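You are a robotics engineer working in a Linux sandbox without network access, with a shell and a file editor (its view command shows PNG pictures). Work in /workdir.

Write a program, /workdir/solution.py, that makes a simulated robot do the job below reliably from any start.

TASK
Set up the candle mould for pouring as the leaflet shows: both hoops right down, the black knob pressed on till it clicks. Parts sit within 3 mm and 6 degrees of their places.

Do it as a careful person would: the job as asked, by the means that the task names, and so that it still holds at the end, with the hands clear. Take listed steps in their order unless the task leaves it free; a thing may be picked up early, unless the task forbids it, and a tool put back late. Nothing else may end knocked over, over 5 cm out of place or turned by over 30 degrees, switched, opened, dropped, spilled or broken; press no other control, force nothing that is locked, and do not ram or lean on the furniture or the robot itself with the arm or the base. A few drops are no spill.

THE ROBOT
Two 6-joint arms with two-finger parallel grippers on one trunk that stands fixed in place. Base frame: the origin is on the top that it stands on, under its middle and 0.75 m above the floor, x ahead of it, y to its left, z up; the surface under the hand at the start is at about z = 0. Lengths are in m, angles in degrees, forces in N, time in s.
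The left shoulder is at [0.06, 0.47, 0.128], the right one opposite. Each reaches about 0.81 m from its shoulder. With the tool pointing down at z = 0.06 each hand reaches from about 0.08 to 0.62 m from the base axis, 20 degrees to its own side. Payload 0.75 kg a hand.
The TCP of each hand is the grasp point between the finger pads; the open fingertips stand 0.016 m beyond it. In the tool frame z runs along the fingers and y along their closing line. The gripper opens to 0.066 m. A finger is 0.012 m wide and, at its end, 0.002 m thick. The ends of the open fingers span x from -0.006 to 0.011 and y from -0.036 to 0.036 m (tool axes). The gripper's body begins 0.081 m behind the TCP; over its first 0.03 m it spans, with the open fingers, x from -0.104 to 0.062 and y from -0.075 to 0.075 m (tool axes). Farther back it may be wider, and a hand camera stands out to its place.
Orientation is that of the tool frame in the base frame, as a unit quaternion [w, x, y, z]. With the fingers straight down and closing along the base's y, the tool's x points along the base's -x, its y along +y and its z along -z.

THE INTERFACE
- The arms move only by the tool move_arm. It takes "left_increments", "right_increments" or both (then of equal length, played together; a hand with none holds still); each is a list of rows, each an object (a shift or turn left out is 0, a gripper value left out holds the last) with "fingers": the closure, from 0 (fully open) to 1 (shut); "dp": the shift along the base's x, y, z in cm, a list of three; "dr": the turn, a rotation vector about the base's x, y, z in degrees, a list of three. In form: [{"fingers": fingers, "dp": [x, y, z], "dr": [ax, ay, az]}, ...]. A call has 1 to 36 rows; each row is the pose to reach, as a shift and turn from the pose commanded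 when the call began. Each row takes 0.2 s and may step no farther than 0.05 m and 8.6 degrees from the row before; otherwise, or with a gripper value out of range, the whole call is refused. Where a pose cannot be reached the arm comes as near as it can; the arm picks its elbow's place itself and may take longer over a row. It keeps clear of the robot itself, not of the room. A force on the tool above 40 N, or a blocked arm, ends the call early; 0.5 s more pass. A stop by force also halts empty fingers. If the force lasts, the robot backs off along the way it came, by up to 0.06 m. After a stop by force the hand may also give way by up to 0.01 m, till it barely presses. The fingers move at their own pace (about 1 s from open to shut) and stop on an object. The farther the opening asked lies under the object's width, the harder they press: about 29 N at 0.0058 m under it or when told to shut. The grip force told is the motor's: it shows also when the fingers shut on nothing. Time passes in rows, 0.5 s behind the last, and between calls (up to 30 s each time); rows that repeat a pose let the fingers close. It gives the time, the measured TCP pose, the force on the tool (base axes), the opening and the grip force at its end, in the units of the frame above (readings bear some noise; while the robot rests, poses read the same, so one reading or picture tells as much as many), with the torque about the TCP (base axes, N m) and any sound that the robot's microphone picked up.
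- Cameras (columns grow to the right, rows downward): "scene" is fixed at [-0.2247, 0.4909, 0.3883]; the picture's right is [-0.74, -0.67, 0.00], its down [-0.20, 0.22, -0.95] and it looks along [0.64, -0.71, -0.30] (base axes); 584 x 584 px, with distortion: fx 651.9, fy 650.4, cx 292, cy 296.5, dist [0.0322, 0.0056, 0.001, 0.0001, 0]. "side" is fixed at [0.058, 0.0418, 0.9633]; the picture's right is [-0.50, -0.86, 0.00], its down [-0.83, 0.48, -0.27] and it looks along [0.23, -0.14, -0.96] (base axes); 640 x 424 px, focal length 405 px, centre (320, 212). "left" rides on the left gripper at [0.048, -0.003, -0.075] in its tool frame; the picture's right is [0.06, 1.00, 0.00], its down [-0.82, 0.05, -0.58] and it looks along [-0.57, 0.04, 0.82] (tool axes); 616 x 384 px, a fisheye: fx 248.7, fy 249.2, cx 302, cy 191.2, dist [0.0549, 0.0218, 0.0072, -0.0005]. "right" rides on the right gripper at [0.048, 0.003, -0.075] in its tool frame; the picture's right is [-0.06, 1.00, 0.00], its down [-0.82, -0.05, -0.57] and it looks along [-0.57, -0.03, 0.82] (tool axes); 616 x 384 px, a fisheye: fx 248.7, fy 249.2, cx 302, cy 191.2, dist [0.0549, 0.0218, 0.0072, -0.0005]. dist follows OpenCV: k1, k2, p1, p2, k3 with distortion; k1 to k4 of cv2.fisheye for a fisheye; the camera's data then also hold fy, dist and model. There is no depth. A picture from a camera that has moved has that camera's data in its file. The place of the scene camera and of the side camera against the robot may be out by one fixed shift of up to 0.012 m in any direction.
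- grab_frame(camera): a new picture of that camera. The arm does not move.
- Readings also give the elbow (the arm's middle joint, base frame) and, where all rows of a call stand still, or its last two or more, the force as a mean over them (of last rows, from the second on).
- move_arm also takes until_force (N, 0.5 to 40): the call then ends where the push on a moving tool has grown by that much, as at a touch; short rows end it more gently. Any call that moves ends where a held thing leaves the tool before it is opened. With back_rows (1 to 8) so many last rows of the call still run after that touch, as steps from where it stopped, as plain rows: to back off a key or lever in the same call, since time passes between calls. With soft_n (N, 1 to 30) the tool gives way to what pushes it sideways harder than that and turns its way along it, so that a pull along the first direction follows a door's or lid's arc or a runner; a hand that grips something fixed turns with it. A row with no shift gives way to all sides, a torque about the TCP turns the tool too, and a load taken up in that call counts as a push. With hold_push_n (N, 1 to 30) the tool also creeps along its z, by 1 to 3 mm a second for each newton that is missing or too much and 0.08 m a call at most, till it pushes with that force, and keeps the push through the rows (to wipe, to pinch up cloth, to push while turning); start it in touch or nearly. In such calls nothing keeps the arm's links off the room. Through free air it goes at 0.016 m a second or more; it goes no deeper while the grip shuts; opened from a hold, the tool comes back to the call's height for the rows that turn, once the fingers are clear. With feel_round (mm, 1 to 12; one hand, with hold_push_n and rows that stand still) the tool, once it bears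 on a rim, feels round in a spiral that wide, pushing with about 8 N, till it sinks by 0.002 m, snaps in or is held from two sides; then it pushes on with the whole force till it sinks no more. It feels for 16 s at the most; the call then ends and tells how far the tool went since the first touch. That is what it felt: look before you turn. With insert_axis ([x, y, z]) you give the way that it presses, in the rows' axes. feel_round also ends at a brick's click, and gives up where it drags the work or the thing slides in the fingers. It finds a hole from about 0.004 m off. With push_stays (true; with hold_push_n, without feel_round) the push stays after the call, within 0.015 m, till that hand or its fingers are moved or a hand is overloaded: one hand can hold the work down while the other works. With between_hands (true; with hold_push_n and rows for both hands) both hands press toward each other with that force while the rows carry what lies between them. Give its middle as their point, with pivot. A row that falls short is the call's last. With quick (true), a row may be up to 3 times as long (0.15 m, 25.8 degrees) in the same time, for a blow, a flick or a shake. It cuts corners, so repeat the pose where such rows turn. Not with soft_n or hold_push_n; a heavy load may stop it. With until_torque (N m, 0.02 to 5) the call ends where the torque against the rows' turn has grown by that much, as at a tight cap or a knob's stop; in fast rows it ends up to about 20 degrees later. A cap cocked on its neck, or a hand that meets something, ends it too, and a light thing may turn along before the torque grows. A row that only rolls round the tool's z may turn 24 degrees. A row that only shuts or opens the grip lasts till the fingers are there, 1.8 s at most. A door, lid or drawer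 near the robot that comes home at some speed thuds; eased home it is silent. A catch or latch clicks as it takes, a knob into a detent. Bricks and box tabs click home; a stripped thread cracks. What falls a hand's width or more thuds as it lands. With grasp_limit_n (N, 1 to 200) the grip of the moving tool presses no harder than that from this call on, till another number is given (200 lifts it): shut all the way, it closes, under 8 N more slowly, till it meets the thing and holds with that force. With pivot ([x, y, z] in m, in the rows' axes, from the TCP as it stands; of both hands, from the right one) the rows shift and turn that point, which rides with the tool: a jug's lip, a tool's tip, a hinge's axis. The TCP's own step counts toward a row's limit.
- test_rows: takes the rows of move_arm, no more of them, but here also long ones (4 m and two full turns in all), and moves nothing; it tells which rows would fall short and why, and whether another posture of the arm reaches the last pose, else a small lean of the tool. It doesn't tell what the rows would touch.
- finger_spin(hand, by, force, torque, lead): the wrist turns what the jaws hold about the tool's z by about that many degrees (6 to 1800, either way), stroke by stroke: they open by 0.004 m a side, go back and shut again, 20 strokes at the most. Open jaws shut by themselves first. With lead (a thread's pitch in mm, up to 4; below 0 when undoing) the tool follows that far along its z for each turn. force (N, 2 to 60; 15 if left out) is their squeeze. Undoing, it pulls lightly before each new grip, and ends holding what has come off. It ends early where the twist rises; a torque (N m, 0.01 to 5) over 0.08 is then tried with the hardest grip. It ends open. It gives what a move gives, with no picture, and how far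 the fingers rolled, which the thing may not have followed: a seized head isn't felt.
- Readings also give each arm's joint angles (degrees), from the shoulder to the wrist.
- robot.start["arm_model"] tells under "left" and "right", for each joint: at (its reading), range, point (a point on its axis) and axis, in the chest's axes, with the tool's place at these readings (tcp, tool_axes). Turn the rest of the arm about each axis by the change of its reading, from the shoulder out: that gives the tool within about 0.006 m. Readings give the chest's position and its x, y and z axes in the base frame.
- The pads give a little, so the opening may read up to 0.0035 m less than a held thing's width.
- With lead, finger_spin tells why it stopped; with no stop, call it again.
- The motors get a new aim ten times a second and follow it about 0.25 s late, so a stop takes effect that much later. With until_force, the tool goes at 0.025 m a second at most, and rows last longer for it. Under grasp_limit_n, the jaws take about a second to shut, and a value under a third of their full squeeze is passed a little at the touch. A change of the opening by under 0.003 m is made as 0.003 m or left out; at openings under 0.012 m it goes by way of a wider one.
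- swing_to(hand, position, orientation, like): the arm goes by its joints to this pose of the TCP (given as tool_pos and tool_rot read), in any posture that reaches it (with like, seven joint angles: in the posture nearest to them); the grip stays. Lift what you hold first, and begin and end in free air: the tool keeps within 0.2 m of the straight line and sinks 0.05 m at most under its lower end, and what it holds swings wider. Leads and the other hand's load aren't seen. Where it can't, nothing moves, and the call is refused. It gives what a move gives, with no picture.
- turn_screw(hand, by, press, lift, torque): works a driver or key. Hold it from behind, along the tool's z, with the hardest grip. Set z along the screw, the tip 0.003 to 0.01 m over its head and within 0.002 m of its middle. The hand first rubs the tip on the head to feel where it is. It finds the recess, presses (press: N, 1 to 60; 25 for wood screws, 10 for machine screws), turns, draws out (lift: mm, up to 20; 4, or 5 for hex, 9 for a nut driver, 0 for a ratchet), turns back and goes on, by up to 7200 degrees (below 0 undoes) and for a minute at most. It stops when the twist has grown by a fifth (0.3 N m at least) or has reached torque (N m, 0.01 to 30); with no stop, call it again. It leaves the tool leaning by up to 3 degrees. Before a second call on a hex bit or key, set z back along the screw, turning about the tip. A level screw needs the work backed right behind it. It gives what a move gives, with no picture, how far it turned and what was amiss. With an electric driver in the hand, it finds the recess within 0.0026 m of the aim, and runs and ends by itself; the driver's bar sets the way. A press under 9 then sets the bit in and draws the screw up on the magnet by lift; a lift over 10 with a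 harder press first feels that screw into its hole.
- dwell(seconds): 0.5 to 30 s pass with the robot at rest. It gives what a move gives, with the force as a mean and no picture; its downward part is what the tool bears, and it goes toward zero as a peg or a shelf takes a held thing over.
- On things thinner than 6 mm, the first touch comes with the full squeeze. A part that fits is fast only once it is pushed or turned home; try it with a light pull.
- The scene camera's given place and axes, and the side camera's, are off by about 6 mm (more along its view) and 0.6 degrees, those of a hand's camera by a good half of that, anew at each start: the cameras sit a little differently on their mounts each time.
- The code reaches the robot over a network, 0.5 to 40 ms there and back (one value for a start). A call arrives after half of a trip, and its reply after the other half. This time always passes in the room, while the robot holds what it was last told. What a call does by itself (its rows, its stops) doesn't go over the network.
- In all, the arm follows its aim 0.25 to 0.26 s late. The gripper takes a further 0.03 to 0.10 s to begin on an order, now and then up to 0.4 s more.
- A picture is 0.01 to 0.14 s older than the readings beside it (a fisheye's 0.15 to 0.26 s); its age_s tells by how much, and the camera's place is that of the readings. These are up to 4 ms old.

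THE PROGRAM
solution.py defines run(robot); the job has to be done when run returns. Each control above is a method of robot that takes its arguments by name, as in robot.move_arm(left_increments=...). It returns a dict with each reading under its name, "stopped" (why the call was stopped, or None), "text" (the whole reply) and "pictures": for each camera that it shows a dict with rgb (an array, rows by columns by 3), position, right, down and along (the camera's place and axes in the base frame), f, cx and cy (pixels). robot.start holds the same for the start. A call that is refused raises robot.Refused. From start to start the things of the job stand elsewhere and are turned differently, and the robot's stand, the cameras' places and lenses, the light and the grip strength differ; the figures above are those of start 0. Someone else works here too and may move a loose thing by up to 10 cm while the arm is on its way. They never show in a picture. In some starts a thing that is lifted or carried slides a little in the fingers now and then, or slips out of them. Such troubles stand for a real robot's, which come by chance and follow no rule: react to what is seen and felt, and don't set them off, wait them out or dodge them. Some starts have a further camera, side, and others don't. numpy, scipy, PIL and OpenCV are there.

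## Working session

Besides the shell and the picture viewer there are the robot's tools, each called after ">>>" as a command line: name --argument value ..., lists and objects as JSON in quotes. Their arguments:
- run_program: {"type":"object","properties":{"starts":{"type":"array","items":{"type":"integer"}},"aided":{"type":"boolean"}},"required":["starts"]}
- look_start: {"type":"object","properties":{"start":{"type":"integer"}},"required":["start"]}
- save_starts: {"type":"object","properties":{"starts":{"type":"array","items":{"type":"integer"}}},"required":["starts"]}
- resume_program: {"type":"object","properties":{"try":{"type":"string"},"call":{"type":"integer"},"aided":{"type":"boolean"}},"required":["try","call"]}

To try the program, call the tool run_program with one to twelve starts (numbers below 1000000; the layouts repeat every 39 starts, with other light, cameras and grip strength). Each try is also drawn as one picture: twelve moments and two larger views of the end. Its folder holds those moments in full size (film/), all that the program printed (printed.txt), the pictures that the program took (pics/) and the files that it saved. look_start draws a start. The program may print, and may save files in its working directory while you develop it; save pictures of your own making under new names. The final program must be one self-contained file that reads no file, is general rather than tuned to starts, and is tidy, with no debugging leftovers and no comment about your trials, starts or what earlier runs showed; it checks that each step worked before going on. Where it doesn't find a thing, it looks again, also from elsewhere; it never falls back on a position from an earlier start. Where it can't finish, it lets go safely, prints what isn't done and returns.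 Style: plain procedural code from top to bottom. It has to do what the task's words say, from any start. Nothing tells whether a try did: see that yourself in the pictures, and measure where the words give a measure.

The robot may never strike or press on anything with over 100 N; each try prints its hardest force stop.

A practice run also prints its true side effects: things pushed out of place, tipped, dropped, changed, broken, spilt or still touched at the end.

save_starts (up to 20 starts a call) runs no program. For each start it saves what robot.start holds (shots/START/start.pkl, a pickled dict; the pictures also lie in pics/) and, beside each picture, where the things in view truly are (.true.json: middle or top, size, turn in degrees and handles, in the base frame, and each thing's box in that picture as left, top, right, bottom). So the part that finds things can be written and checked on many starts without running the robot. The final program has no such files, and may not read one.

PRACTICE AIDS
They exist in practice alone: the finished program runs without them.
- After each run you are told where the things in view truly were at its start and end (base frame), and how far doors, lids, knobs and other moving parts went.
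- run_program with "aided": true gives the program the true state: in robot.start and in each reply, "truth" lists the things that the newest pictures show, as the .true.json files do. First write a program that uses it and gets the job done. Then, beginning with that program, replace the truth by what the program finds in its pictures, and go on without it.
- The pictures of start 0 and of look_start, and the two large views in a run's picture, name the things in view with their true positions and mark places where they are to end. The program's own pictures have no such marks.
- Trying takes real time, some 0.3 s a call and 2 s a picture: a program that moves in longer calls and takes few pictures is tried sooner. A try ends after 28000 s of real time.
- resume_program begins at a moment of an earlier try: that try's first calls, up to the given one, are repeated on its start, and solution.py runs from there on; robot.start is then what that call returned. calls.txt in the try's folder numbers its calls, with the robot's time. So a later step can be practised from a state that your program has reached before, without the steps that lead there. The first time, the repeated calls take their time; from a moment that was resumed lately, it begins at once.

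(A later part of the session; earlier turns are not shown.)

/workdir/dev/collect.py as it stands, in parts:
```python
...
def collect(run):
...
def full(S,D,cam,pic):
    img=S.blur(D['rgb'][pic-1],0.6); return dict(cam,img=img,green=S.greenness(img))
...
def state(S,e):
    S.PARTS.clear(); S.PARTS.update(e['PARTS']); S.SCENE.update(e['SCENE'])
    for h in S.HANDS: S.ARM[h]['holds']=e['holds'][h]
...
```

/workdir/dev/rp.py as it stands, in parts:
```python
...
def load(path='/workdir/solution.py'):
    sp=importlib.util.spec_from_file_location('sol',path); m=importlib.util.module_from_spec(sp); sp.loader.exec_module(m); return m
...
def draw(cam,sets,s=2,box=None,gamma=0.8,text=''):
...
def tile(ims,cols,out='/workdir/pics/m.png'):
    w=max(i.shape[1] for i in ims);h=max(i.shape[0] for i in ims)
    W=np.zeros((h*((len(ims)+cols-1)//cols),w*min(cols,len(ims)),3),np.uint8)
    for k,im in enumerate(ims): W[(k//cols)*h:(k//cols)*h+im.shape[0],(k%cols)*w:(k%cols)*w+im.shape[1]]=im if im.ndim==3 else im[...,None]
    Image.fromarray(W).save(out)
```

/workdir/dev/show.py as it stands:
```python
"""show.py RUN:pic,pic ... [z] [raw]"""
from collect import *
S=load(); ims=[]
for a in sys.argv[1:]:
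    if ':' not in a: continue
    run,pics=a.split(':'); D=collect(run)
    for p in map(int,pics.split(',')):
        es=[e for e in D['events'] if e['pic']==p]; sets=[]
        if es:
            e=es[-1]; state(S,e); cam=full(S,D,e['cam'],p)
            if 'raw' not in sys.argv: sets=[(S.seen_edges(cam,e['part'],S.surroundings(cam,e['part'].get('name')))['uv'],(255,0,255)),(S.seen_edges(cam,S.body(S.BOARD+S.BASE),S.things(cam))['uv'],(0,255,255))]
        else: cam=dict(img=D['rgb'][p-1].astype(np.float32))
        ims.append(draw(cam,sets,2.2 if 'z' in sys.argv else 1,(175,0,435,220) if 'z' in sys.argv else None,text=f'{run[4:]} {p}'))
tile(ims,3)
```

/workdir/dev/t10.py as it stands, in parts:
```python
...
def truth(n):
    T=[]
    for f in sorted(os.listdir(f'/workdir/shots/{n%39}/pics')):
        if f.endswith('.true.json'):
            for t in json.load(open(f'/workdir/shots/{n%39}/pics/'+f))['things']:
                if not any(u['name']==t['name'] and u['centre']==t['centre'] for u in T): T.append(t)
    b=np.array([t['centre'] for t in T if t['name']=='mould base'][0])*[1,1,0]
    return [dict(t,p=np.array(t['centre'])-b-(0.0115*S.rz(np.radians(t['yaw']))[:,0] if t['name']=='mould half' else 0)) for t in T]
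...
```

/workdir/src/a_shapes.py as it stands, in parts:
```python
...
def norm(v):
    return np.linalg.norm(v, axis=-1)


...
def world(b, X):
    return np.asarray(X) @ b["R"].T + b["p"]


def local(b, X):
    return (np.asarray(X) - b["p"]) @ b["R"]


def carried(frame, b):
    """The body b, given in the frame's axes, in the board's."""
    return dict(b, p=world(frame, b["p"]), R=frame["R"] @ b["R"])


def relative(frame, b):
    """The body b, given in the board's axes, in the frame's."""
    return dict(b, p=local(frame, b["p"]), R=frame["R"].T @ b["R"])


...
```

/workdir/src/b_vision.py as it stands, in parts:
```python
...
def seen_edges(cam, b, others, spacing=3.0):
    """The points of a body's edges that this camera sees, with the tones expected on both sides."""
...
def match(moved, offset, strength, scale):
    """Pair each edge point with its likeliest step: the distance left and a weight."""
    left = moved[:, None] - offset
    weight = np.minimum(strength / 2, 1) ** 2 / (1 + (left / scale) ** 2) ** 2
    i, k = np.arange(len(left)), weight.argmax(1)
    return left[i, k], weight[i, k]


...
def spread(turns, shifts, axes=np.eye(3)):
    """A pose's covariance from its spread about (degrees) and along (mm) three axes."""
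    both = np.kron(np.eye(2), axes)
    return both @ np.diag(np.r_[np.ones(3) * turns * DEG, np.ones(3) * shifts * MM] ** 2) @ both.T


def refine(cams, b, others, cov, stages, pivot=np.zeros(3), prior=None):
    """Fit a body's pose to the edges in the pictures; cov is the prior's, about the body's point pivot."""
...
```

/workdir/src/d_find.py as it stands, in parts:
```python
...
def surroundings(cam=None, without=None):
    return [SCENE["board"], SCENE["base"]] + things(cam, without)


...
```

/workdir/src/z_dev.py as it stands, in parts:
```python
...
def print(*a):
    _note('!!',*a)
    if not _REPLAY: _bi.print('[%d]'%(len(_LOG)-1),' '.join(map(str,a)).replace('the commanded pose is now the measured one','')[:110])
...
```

View /workdir/pics/m.png

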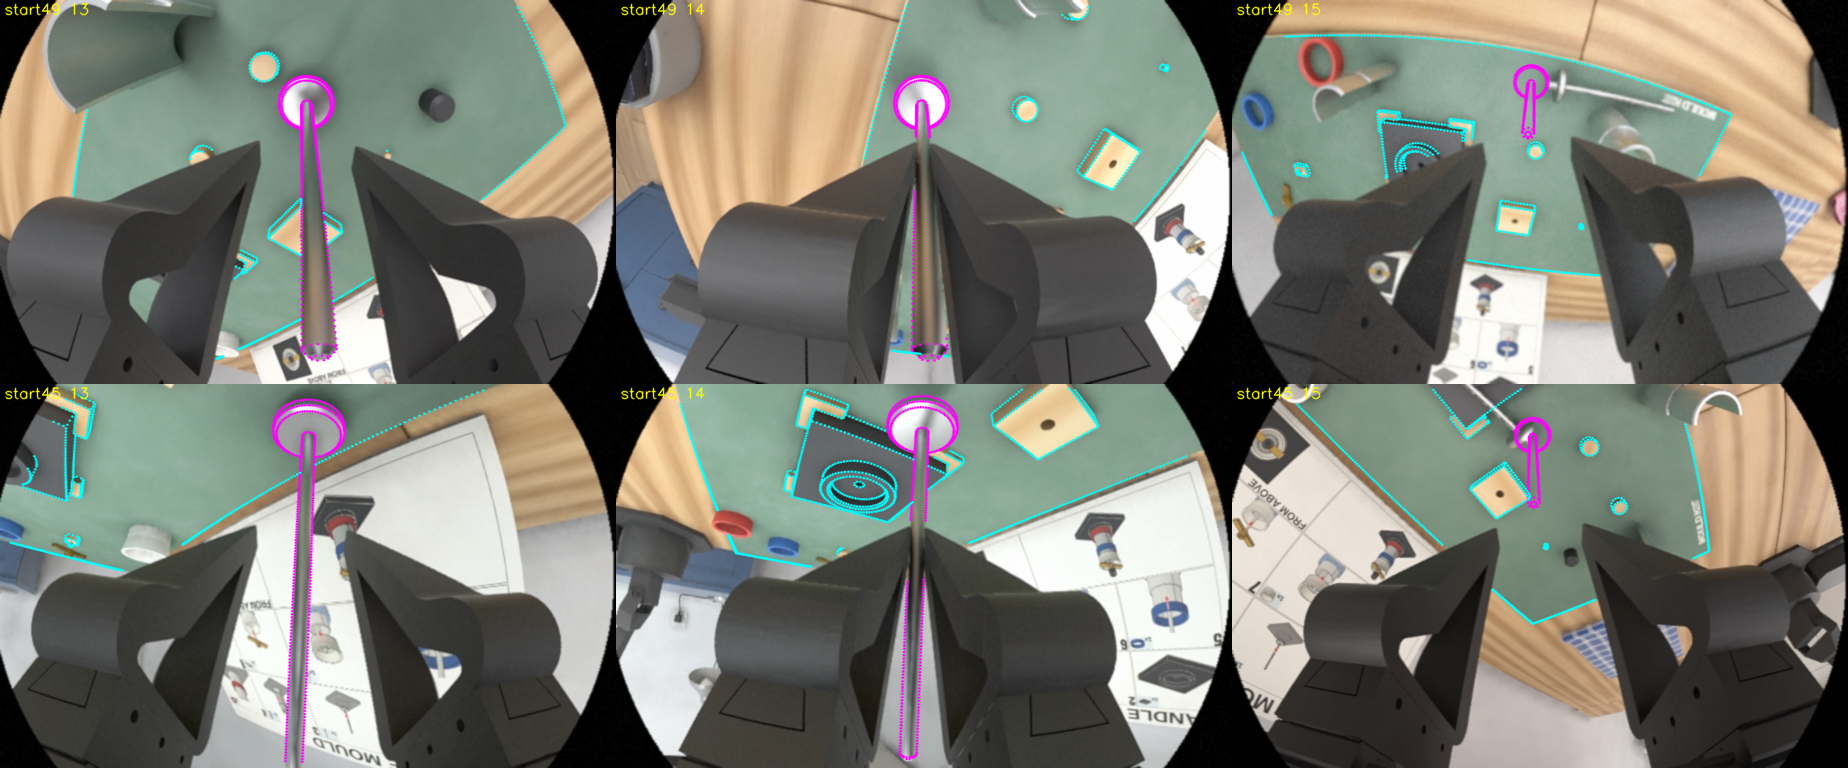

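```bash
cd /workdir/dev; python3 show.py 016_start48:17,18,19 016_start48:20,26 016_start55:34; grep -n -B6 -A12 "left the tool" ../runs/015_start5/notes.txt | cut -c1-220 | head -50
```

```text
111-  take bar 0.41 right tilt 0 (126.8 -255.1 10.6)
112-  fit pic50 bar 0.70/139 (128.2 -254.6 8.3) moved (1.5 0.5 -2.4) (2.6 -1.3 1.3)
113-  fit pic51 bar 0.72/167 (128.3 -255.0 9.4) moved (0.1 -0.4 1.1) (-1.0 -0.5 -0.1)
114-  settle 0 (-0.7 0.6 1.0)
115-  shut 15.0
116-== bar (call 198, pic 51)
117:  call 199 stopped in row 7 (right hand): the held thing left the tool; the commanded pose is now the measured one ['stopped in row 7 (right hand): the held thing left the tool; the commanded pose is now the measured
118:!! bar: the right arm was stopped: stopped in row 7 (right hand): the held thing left the tool; the commanded pose is now the measured one
119-== bar (call 202, pic 51)
120-== bar (call 206, pic 53)
121-  take bar 0.12 right tilt 0 (91.1 -177.1 6.5)
122-  fit pic54 bar 0.62/95 (90.8 -176.9 7.3) moved (-0.4 0.2 0.8) (1.5 -1.0 0.2)
123-  fit pic55 bar 0.59/138 (90.7 -177.5 9.2) moved (-0.1 -0.5 2.0) (-1.4 -0.3 0.2)
124-  settle 1 (0.2 -0.2 0.7)
125-  shut 15.0
126-== bar (call 213, pic 55)
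127-  held pic56 bar 0.63/122 at (-1.0 2.1 184.7) change (0.1 0.5 0.3) (-0.1 -0.1 0.2)
128-  base 0.41/58 (0.8 -0.2 0.0)
129-  settle 5 (0.1 -0.3 0.5)
130-  foot 165 (0.5 -0.4 163.2) [6.9, 9.0, 1.7]
```

View /workdir/pics/m.png

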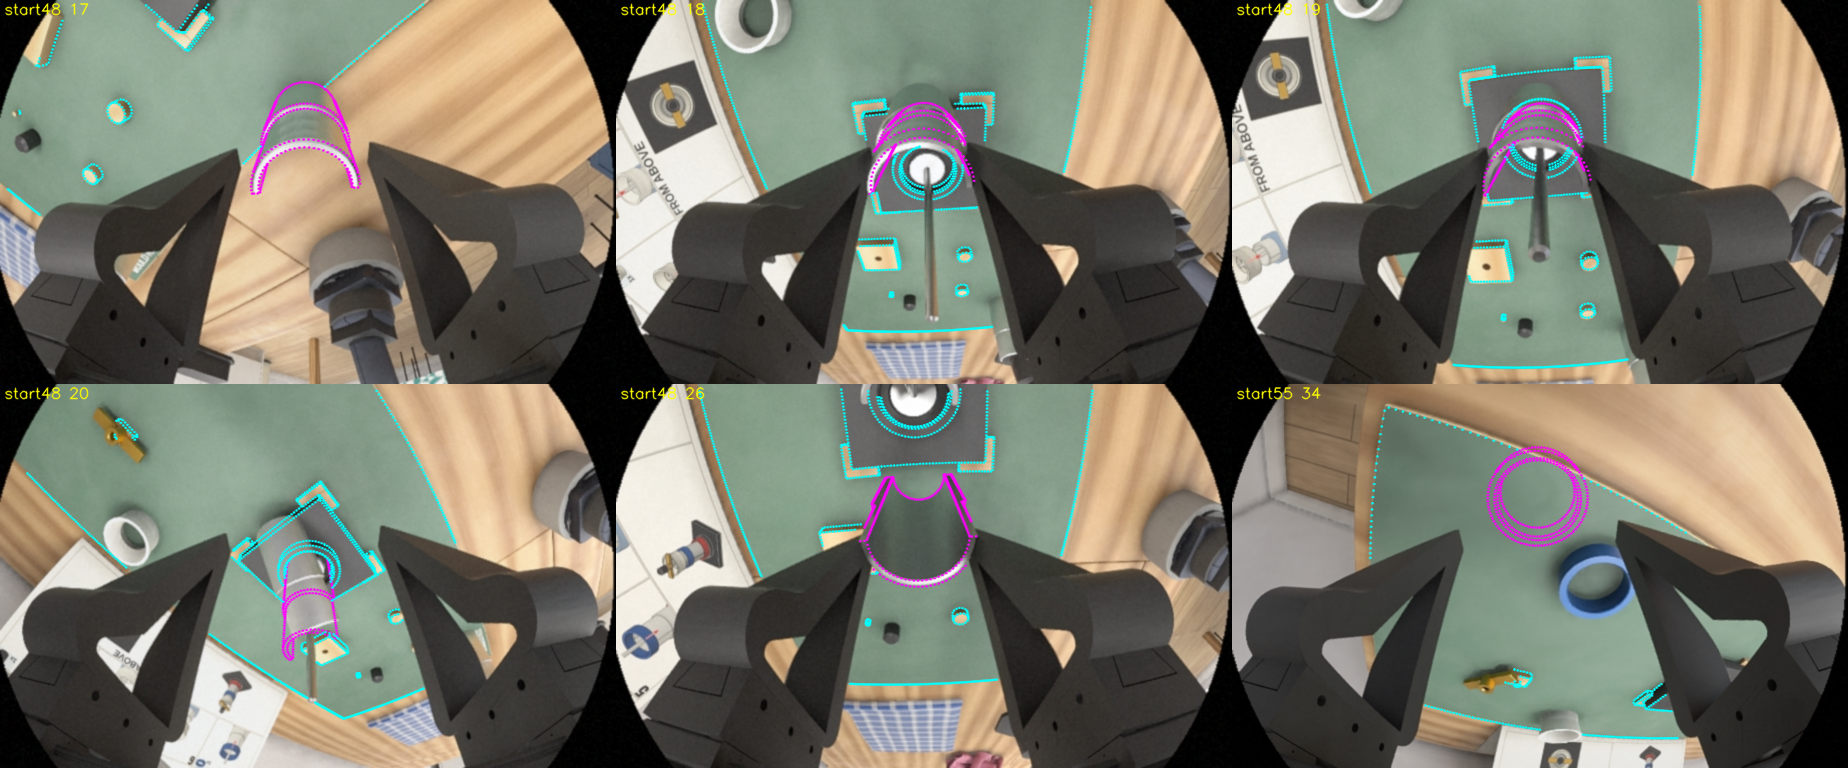

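```bash
cd /workdir/dev; python3 show.py 016_start48:17,18,19 016_start48:22,23,27 z raw
```

```text
(no output)
```

View /workdir/pics/m.png

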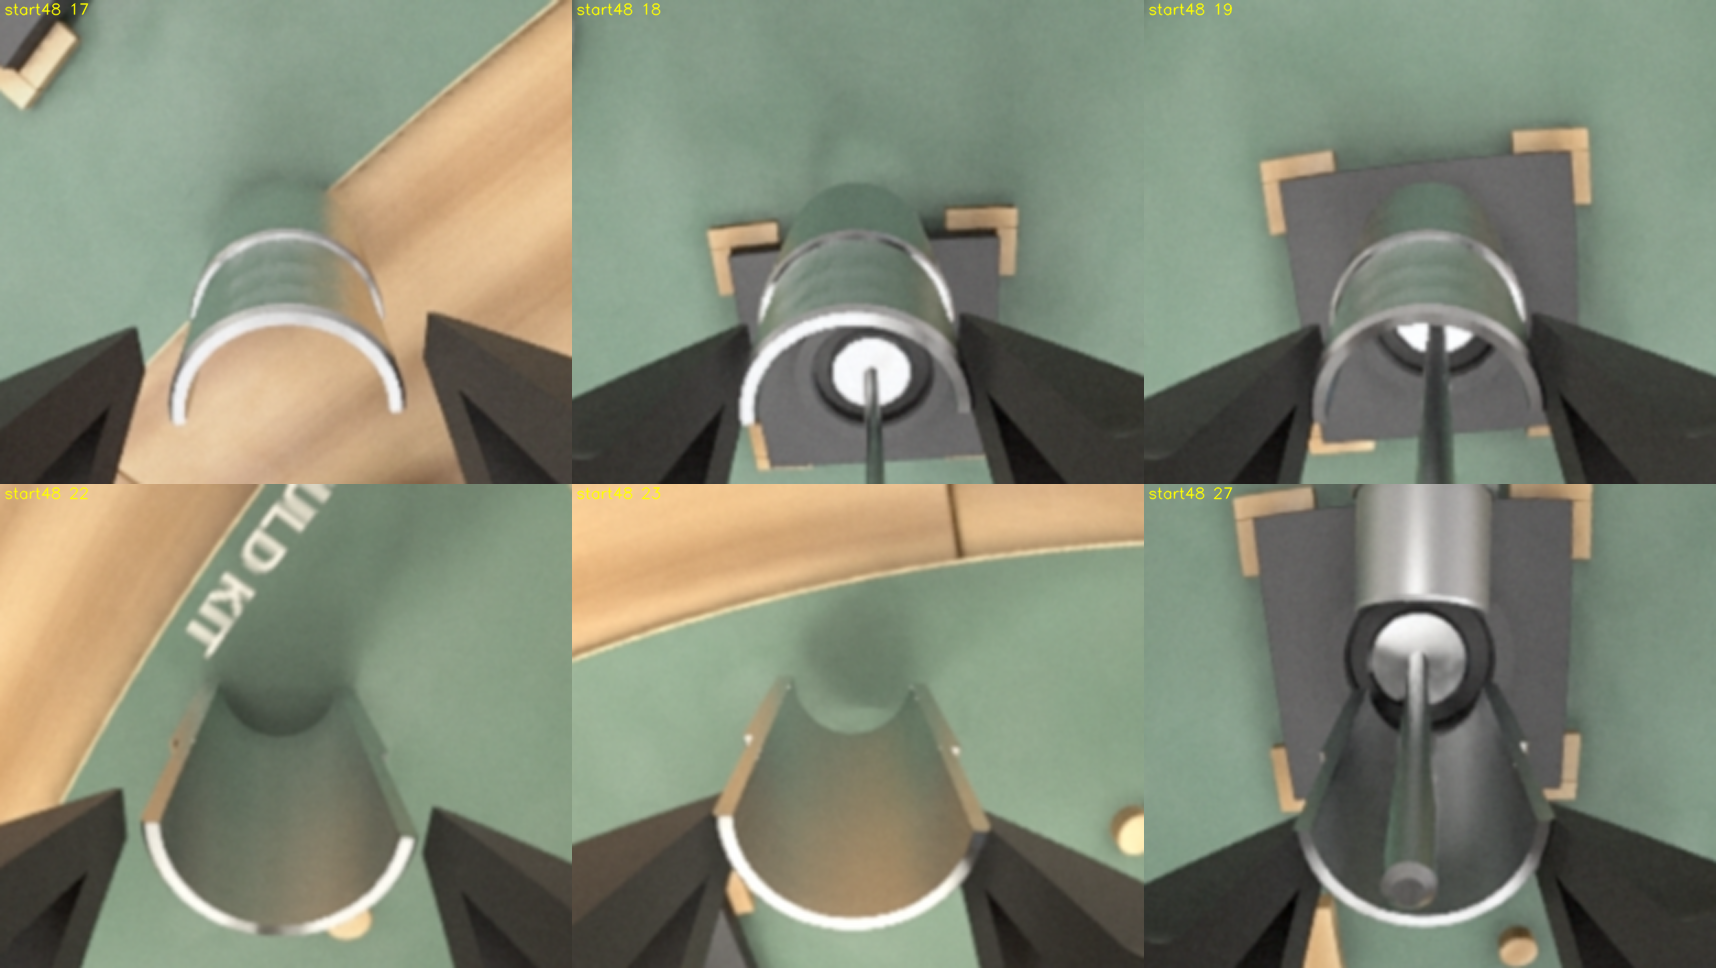

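```bash
cd /workdir/dev; cat > t12.py <<'E'
from collect import *
S=load(); D=collect('016_start48'); ims=[]
for e in D['events']:
    if e['pic'] in (17,18):
        state(S,e); cam=full(S,D,e['cam'],e['pic']); tool=cam['tool']
        part=S.carried(tool,e['was']) if e['tag']=='held' else e['part']
        others=S.surroundings(cam,part['name'])
        cov=S.spread([1.5,3,2],[2,.7,2],tool['R'])
        same=S.refine([cam],part,others,cov,S.FINE,S.local(part,S.world(tool,S.PAD)))
        print(e['pic'],same['fit'],same['support'],(same['p']-part['p'])*1e3, S.relative(tool,part)['p']*1e3)
        for b in (part,same,e['part']):
            ims.append(draw(cam,[(S.seen_edges(cam,b,others)['uv'],(255,0,255))],2.2,(175,0,435,220)))
tile(ims,3)
E
python3 t12.py
```

```text
17 0.5203285399470878 169.10677548280353 [0.03 0.05 0.08] [-3.14  0.99 99.29]
18 0.3575240889514573 102.96693761801971 [2.17 0.58 2.2 ] [-2.6   2.29 99.35]
```

View /workdir/pics/m.png

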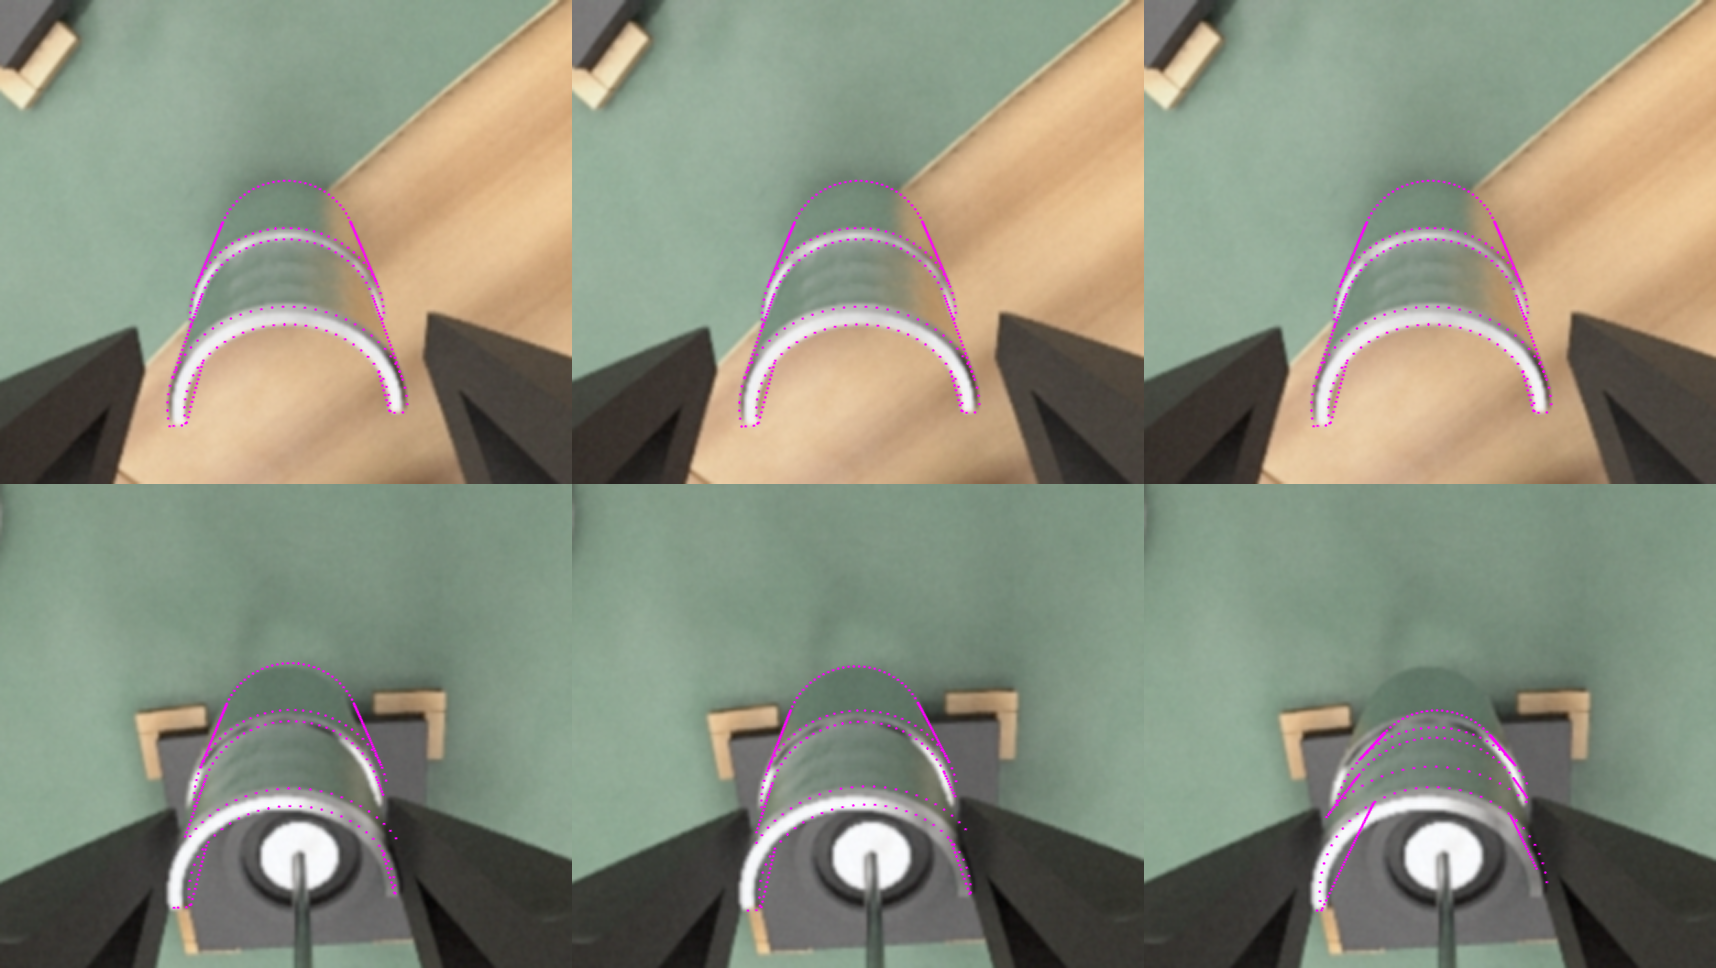

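```bash
cd /workdir/runs; cat > ../dev/heldstat.py <<'E'
import sys,re,numpy as np
for run in sys.argv[1:]:
    for l in open(f'/workdir/runs/{run}/notes.txt'):
        m=re.match(r'  held pic(\d+) (.*) (\d\.\d\d)/(\d+) at .* change \((.*)\) \((.*)\)',l)
        if m:
            d=np.array(m[5].split(),float); r=np.array(m[6].split(),float)
            if np.linalg.norm(d)>2.5 or np.linalg.norm(r)>2 or float(m[3])<.45: print(run,m[1],m[2],m[3],m[4],d,r)
E
python3 ../dev/heldstat.py 015* 016*; grep -h "!!" 015*/notes.txt 016*/notes.txt | cut -c1-100 | sort | uniq -c; cd ../dev; cat > t13.py <<'E'
from t10 import *
for n in range(39):
    if n==36: continue
    T=truth(n); b=np.array([t['centre'] for t in T if t['name']=='mould base'][0])
    p=[t for t in T if t['name']=='wick pin']
    if p: c=np.array(p[0]['centre']); print(n,(b[:2]*1e3).round(),(p[0]['p']*1e3).round(),'R %.0f L %.0f'%(S.norm(c[:2]-[.06,-.47])*1e3,S.norm(c[:2]-[.06,.47])*1e3),'base R %.0f L %.0f'%(S.norm(b[:2]-[.06,-.47])*1e3,S.norm(b[:2]-[.06,.47])*1e3))
E
python3 t13.py
```

```text
015_start1 28 first half 0.43 128 [0.2 0.1 0.5] [-0.1  0.2 -0.1]
015_start1 36 second half 0.42 131 [ 0.8 -0.2  0.3] [ 0.1  0.6 -0.3]
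015_start1 56 small hoop 0.36 178 [ 0.1  0.4 -0.3] [-1.   1.4  0. ]
015_start1 57 small hoop 0.37 179 [-0.1 -0.1  0.3] [ 0.8 -0.7 -0. ]
015_start1 66 bar 0.59 122 [-0.5  0.9 -0.8] [-3.4  1.   0.2]
015_start23 35 small hoop 0.33 174 [ 1.1 -0.4 -1.7] [-0.6  2.4  0.1]
015_start23 36 small hoop 0.33 164 [-0.1  0.1 -0.2] [-0.7 -0.2  0.1]
015_start23 40 collar 0.44 196 [-0.7  0.  -0.3] [-0.  -0.3  0. ]
015_start5 20 first half 0.52 148 [-3.9  1.7  0.3] [-0.7 -1.9  1. ]
015_start5 42 small hoop 0.39 177 [ 0.3 -0.8 -0. ] [-0.2  1.3  0.1]
015_start5 43 small hoop 0.40 178 [-0.1  0.1  0. ] [-0.4 -0.3 -0. ]
016_start42 19 first half 0.53 156 [ 1.8 -0.2 -1.9] [-0.4 -0.4  2. ]
016_start42 34 small hoop 0.39 183 [-0.3  0.9  0.6] [ 0.8  0.3 -0. ]
016_start42 35 small hoop 0.39 180 [ 0.   0.2 -0.1] [-0.8 -0.  -0. ]
016_start43 36 small hoop 0.41 199 [ 0.  -0.7  0.2] [ 0.2  0.1 -0.1]
016_start43 37 small hoop 0.43 203 [ 0.   0.1 -0.1] [-0.2  0.1  0. ]
016_start45 14 pin 0.58 247 [ 2.  -0.6  2.3] [0.2 1.  0. ]
016_start46 14 pin 0.54 196 [ 1.3  0.  -1.7] [ 0.1  2.5 -0.1]
016_start46 17 pin 0.40 140 [ 1.1 -0.8 -4.5] [ 0.1 -1.  -0.4]
016_start46 18 pin 0.47 168 [ 1.6 -0.1  1.6] [-0.1  2.3 -0.1]
016_start46 37 small hoop 0.25 127 [ 0.5 -0.7 -2.9] [ 2.1  4.3 -0.2]
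016_start46 38 small hoop 0.32 153 [-1.4 -0.8  2.3] [ 0.5 -0.9  0. ]
016_start48 18 first half 0.36 116 [-13.9  -0.1  -9.5] [  0.  -11.1  -1.4]
016_start48 19 first half 0.29 95 [ 0.5  1.2 -3.3] [-0.6 -0.5 -1.5]
016_start48 36 small hoop 0.43 199 [0.3 0.2 0.2] [ 0.4  0.3 -0. ]
016_start48 47 bar 0.61 122 [-0.2 -0.  -0.5] [ 0.4 -2.4  0.1]
016_start48 48 bar 0.60 119 [-0.1  0.2 -0.6] [-0.5 -2.8 -0.5]
016_start48 49 bar 0.62 124 [ 0.1 -0.  -0.8] [ 0.1 -2.2 -0.4]
016_start48 51 bar 0.58 107 [-0.3 -0.2  0. ] [ 0.6 -2.5  0.2]
016_start55 39 small hoop 0.42 199 [ 0.2 -0.3  0.3] [ 0.1  0.2 -0. ]
016_start55 40 small hoop 0.44 204 [ 0.   0.  -0.1] [-0.1  0.1 -0. ]
016_start55 49 bar 0.59 117 [-2.3  0.   2.6] [ 0.  -1.  -0.9]
016_start57 22 first half 0.35 130 [ 0.1  0.1 -0.1] [-0.1  0.1 -0.4]
016_start57 36 small hoop 0.36 183 [0.1 0.5 0.4] [ 0.4  0.5 -0.1]
016_start57 37 small hoop 0.41 203 [-0.   0.1  0.1] [-0.5 -0.2  0. ]
016_start57 46 bar 0.55 118 [-0.5  0.1  0.9] [-2.1 -0.3  0.4]
016_start67 14 pin 0.35 127 [ 2.3 -1.7 -0.3] [ 0.7  4.1 -0.3]
016_start67 37 small hoop 0.37 166 [-1.  -0.1  0.7] [-0.3  0.4 -0. ]
016_start67 38 small hoop 0.39 173 [ 0.1  0.  -0.2] [-0.1  0.4 -0. ]
016_start77 39 small hoop 0.38 184 [-0.  -0.4  0.7] [ 0.3  0.  -0. ]
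016_start77 40 small hoop 0.43 207 [ 0.1  0.1 -0.1] [-0.4  0.2  0. ]
      2 !! LookupError: it is nowhere to be seen
      1 !! Not done: first half
      1 !! bar: the right arm was stopped: stopped in row 7 (right hand): the held thing left the tool; the 
     14 !! first half: it is nowhere to be seen
      2 !! large hoop: it isn't where it was
      2 !! pin: it isn't where it was
      1 !! pin: it won't go down
      3 !! small hoop: it isn't where it was
0 [ 365. -115.] [121. -12.  87.] R 547 L 733 base R 468 L 660
1 [ 315. -215.] [115. 206.  87.] R 591 L 605 base R 361 L 731
2 [ 365. -165.] [-23.  88.  87.] R 484 L 615 base R 431 L 704
3 [ 315. -115.] [120. -42.  87.] R 488 L 731 base R 437 L 638
4 [ 365. -115.] [  54. -141.   87.] R 418 L 810 base R 468 L 660
5 [ 365. -115.] [123.  86.  87.] R 615 L 657 base R 468 L 660
6 [ 365. -115.] [156. 131.  87.] R 670 L 647 base R 468 L 660
7 [ 365. -115.] [122. 179.  87.] R 684 L 589 base R 468 L 660
8 [ 365. -115.] [133. 193.  87.] R 702 L 588 base R 468 L 660
9 [ 315. -115.] [159.  86.  87.] R 605 L 648 base R 437 L 638
10 [ 365. -115.] [ -5. 222.  87.] R 650 L 471 base R 468 L 660
11 [ 365. -115.] [ 32. 165.  87.] R 620 L 538 base R 468 L 660
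12 [ 365. -115.] [116.  35.  87.] R 574 L 693 base R 468 L 660
13 [ 365. -115.] [104. 177.  87.] R 671 L 578 base R 468 L 660
14 [ 365. -115.] [-58. 156.  20.] R 568 L 495 base R 468 L 660
15 [ 315. -115.] [88. 54. 87.] R 534 L 632 base R 437 L 638
16 [ 365. -115.] [  22. -125.   87.] R 400 L 782 base R 468 L 660
17 [ 365. -215.] [155. 140.  87.] R 606 L 713 base R 398 L 750
18 [ 315. -115.] [ 11. 179.  87.] R 597 L 485 base R 437 L 638
19 [ 365. -115.] [ 14. 129.  87.] R 580 L 557 base R 468 L 660
20 [ 365. -115.] [ 124. -101.   87.] R 499 L 809 base R 468 L 660
21 [ 365. -115.] [122. 140.  87.] R 654 L 617 base R 468 L 660
22 [ 365. -115.] [179. 134.  51.] R 688 L 662 base R 468 L 660
23 [ 365. -115.] [106. -56.  87.] R 508 L 761 base R 468 L 660
24 [ 365. -115.] [ 68. 203.  87.] R 671 L 534 base R 468 L 660
25 [ 315. -115.] [ 28. 110.  87.] R 544 L 553 base R 437 L 638
26 [ 365. -115.] [151. 116.  87.] R 656 L 654 base R 468 L 660
27 [ 365. -115.] [157. -70.  87.] R 543 L 802 base R 468 L 660
28 [ 365. -115.] [163. -22.  87.] R 574 L 766 base R 468 L 660
29 [ 365. -115.] [160.  22.  87.] R 599 L 730 base R 468 L 660
30 [ 365. -115.] [ -3. 137.  87.] R 577 L 540 base R 468 L 660
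31 [ 315. -165.] [-24. 188.  87.] R 544 L 503 base R 398 L 684
32 [ 365. -115.] [94.  7. 20.] R 539 L 702 base R 468 L 660
33 [ 365. -165.] [118.  10.  87.] R 527 L 755 base R 431 L 704
34 [ 365. -115.] [108.  24.  87.] R 561 L 697 base R 468 L 660
35 [ 365. -115.] [120.  99.  87.] R 622 L 646 base R 468 L 660
37 [ 365. -115.] [-3. 91. 87.] R 539 L 579 base R 468 L 660
38 [ 365. -115.] [ 72. 219.  87.] R 687 L 525 base R 468 L 660
```

```bash
cd /workdir/runs; cat > ../dev/jstat.py <<'E'
import sys,re,numpy as np,collections
R=collections.defaultdict(list)
for run in sys.argv[1:]:
    foot=None;nf=0
    for l in open(f'/workdir/runs/{run}/notes.txt'):
        m=re.match(r'  foot (\S+) \((.*)\)',l)
        if m: foot=float(m[2].split()[2])
        if l.startswith('  held'): nf+=1
        m=re.match(r'  judge pic(\d+) (.*) (\d\.\d\d)/(\d+) .* moved \((.*)\) \((.*)\)',l)
        if m: R[m[2]].append('%s:%s z%s y%.0f f%.1f n%d'%(run.split('start')[1],m[3][1:],m[5].split()[2],float(m[6].split()[2]),foot,nf)); nf=0
for k,v in R.items(): print(k,' | '.join(v))
E
python3 ../dev/jstat.py 016*; cd ../dev; python3 show.py 016_start42:20,25,30 016_start57:24,29,33 z
```

```text
pin 42:.57 z0.7 y0 f17.3 n2 | 43:.57 z1.0 y0 f16.4 n1 | 46:.42 z1.0 y-0 f17.5 n3 | 48:.57 z1.0 y-0 f16.9 n1 | 55:.61 z1.1 y-0 f15.5 n1 | 57:.45 z1.7 y0 f17.0 n1 | 67:.47 z-0.1 y-0 f15.6 n1 | 77:.49 z0.8 y0 f15.0 n2
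first half 42:.62 z-1.2 y0 f25.8 n2 | 43:.62 z-0.6 y1 f25.4 n2 | 46:.58 z-0.9 y-0 f24.7 n2 | 48:.12 z4.5 y-1 f18.8 n2 | 55:.65 z-1.4 y-1 f25.0 n2 | 57:.56 z-1.2 y-1 f25.2 n3 | 67:.59 z-1.4 y-0 f24.9 n2 | 77:.59 z-0.4 y0 f25.0 n2
second half 42:.63 z-0.5 y4 f24.8 n2 | 43:.69 z-1.1 y-1 f24.8 n3 | 46:.48 z0.8 y1 f24.3 n2 | 48:.59 z-0.1 y-1 f24.8 n3 | 55:.54 z0.4 y-1 f24.8 n3 | 57:.57 z-0.8 y5 f24.6 n2 | 67:.58 z0.4 y4 f24.7 n3 | 77:.59 z0.2 y5 f24.7 n3
large hoop 42:.77 z1.3 y0 f70.8 n2 | 43:.73 z0.6 y0 f70.4 n2 | 46:.69 z1.9 y0 f70.1 n2 | 48:.21 z6.0 y0 f70.4 n2 | 55:.77 z-0.1 y-0 f72.3 n2 | 57:.71 z1.0 y0 f68.9 n2 | 67:.63 z-0.7 y-0 f70.1 n3 | 77:.70 z1.4 y0 f70.5 n2
small hoop 42:.61 z0.9 y1 f87.6 n2 | 43:.64 z1.6 y0 f87.3 n2 | 46:.50 z1.4 y0 f87.9 n2 | 48:.53 z1.6 y-1 f87.2 n2 | 55:.63 z0.1 y0 f87.3 n2 | 57:.58 z0.7 y-0 f87.2 n2 | 67:.52 z1.9 y2 f87.2 n2 | 77:.61 z0.7 y-0 f87.1 n2
collar 42:.57 z1.0 y-0 f113.5 n2 | 43:.66 z0.8 y-0 f113.4 n2 | 46:.46 z2.2 y-0 f113.5 n2 | 48:.17 z-1.2 y-0 f113.4 n2 | 55:.60 z-0.0 y0 f113.5 n2 | 57:.41 z1.6 y-0 f113.5 n2 | 67:.49 z1.3 y-0 f113.5 n2 | 77:.44 z1.5 y0 f113.6 n2
bar 42:.62 z-0.0 y-1 f140.5 n1 | 43:.64 z0.2 y-0 f142.3 n1 | 46:.53 z0.7 y-1 f140.5 n1 | 48:.66 z0.3 y-1 f139.8 n8 | 55:.60 z0.6 y0 f138.8 n1 | 57:.58 z-0.3 y-0 f139.5 n1 | 67:.57 z-1.3 y-0 f140.6 n1 | 77:.56 z-0.1 y-1 f140.7 n1
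knob 42:.74 z-0.1 y0 f157.7 n2 | 43:.69 z0.6 y0 f157.4 n2 | 46:.54 z0.7 y0 f157.4 n2 | 48:.67 z0.4 y0 f157.5 n2 | 55:.72 z0.1 y0 f157.6 n2 | 57:.62 z-0.3 y-0 f157.6 n2 | 67:.58 z0.0 y0 f157.4 n2 | 77:.59 z0.6 y-0 f157.6 n2
```

```bash
cd /workdir/runs; cat 016_start57/printed.txt | head; grep -n -A14 "== second half" 016_start57/notes.txt | tail -16 | cut -c1-170;  grep -n -A14 "== second half" 016_start77/notes.txt | tail -18 | cut -c1-170; cd ../dev;  python3 show.py 016_start57:27,28,29 016_start77:30,31,32 z
```

```text
42-  shut 39.5
43:== second half (call 95, pic 25)
44-  held pic26 second half 0.71/264 at (0.7 52.3 48.3) change (0.5 0.2 0.1) (-0.0 0.0 0.2)
45-  held pic27 second half 0.56/182 at (-1.9 7.4 42.8) change (0.3 0.1 0.2) (-0.1 0.3 -0.2)
46-  settle 4 (0.7 -0.9 0.2)
47-  foot 30 (-0.5 0.1 29.1) [-0.3, -0.2, -1.9]
48-  foot 22.5 (-0.4 0.9 24.6) [1.0, 2.2, 1.9]
49-  judge pic28 second half 0.57/82 (-0.8 0.1 24.2) moved (-0.6 0.3 -0.8) (0.4 -0.2 4.6)
50-== large hoop (call 110, pic 28)
51-  take large hoop 0.09 right tilt 0 (-49.8 -130.6 9.1)
52-  fit pic29 large hoop 0.64/258 (-50.3 -130.3 9.7) moved (-0.5 0.3 0.6) (0.0 0.1 0.1)
53-  fit pic30 large hoop 0.72/416 (-50.9 -130.8 10.9) moved (-0.6 -0.5 1.2) (-0.0 0.0 1.7)
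54-  settle 0 (-0.8 0.1 1.2)
55-  shut 55.8
56-== large hoop (call 116, pic 30)
57-  held pic31 large hoop 0.79/427 at (0.0 0.6 187.2) change (-1.0 0.1 0.9) (0.0 -0.1 0.0)
50-  fit pic28 second half 0.69/273 (-120.9 116.8 9.2) moved (-0.9 -2.7 1.4) (-0.3 0.1 -0.6)
51-  settle 2 (0.6 -0.3 -0.0)
52-  shut 39.9
53:== second half (call 101, pic 28)
54-  held pic29 second half 0.72/258 at (-0.6 57.1 46.3) change (-1.5 1.3 -0.1) (-0.0 -1.0 0.2)
55-  held pic30 second half 0.60/166 at (-0.1 5.9 42.1) change (0.5 -0.2 0.3) (0.1 0.4 0.3)
56-  base 0.35/94 (-0.5 -0.9 0.0)
57-  settle 4 (0.4 -0.8 0.3)
58-  foot 30 (-1.1 -2.7 28.5) [-3.1, -3.3, -3.6]
59-  foot 22.5 (-0.5 0.3 24.7) [3.9, 6.0, 2.6]
60-  judge pic31 second half 0.59/92 (-1.1 -0.6 25.2) moved (-0.6 0.3 0.2) (0.2 -0.1 5.2)
61-== large hoop (call 116, pic 31)
62-  take large hoop 0.05 right tilt 0 (-86.1 -128.2 9.0)
63-  fit pic32 large hoop 0.69/271 (-86.2 -128.4 9.7) moved (-0.1 -0.2 0.6) (-0.1 0.1 1.8)
64-  fit pic33 large hoop 0.77/420 (-86.2 -128.9 10.5) moved (0.1 -0.6 0.8) (-0.1 -0.0 4.5)
65-  settle 0 (0.3 -0.2 1.5)
66-  shut 56.1
67-== large hoop (call 122, pic 33)
```

```bash
cd /workdir/dev;  python3 show.py 016_start57:27,28,31 016_start77:30,31,34 z
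```

```text
(no output)
```

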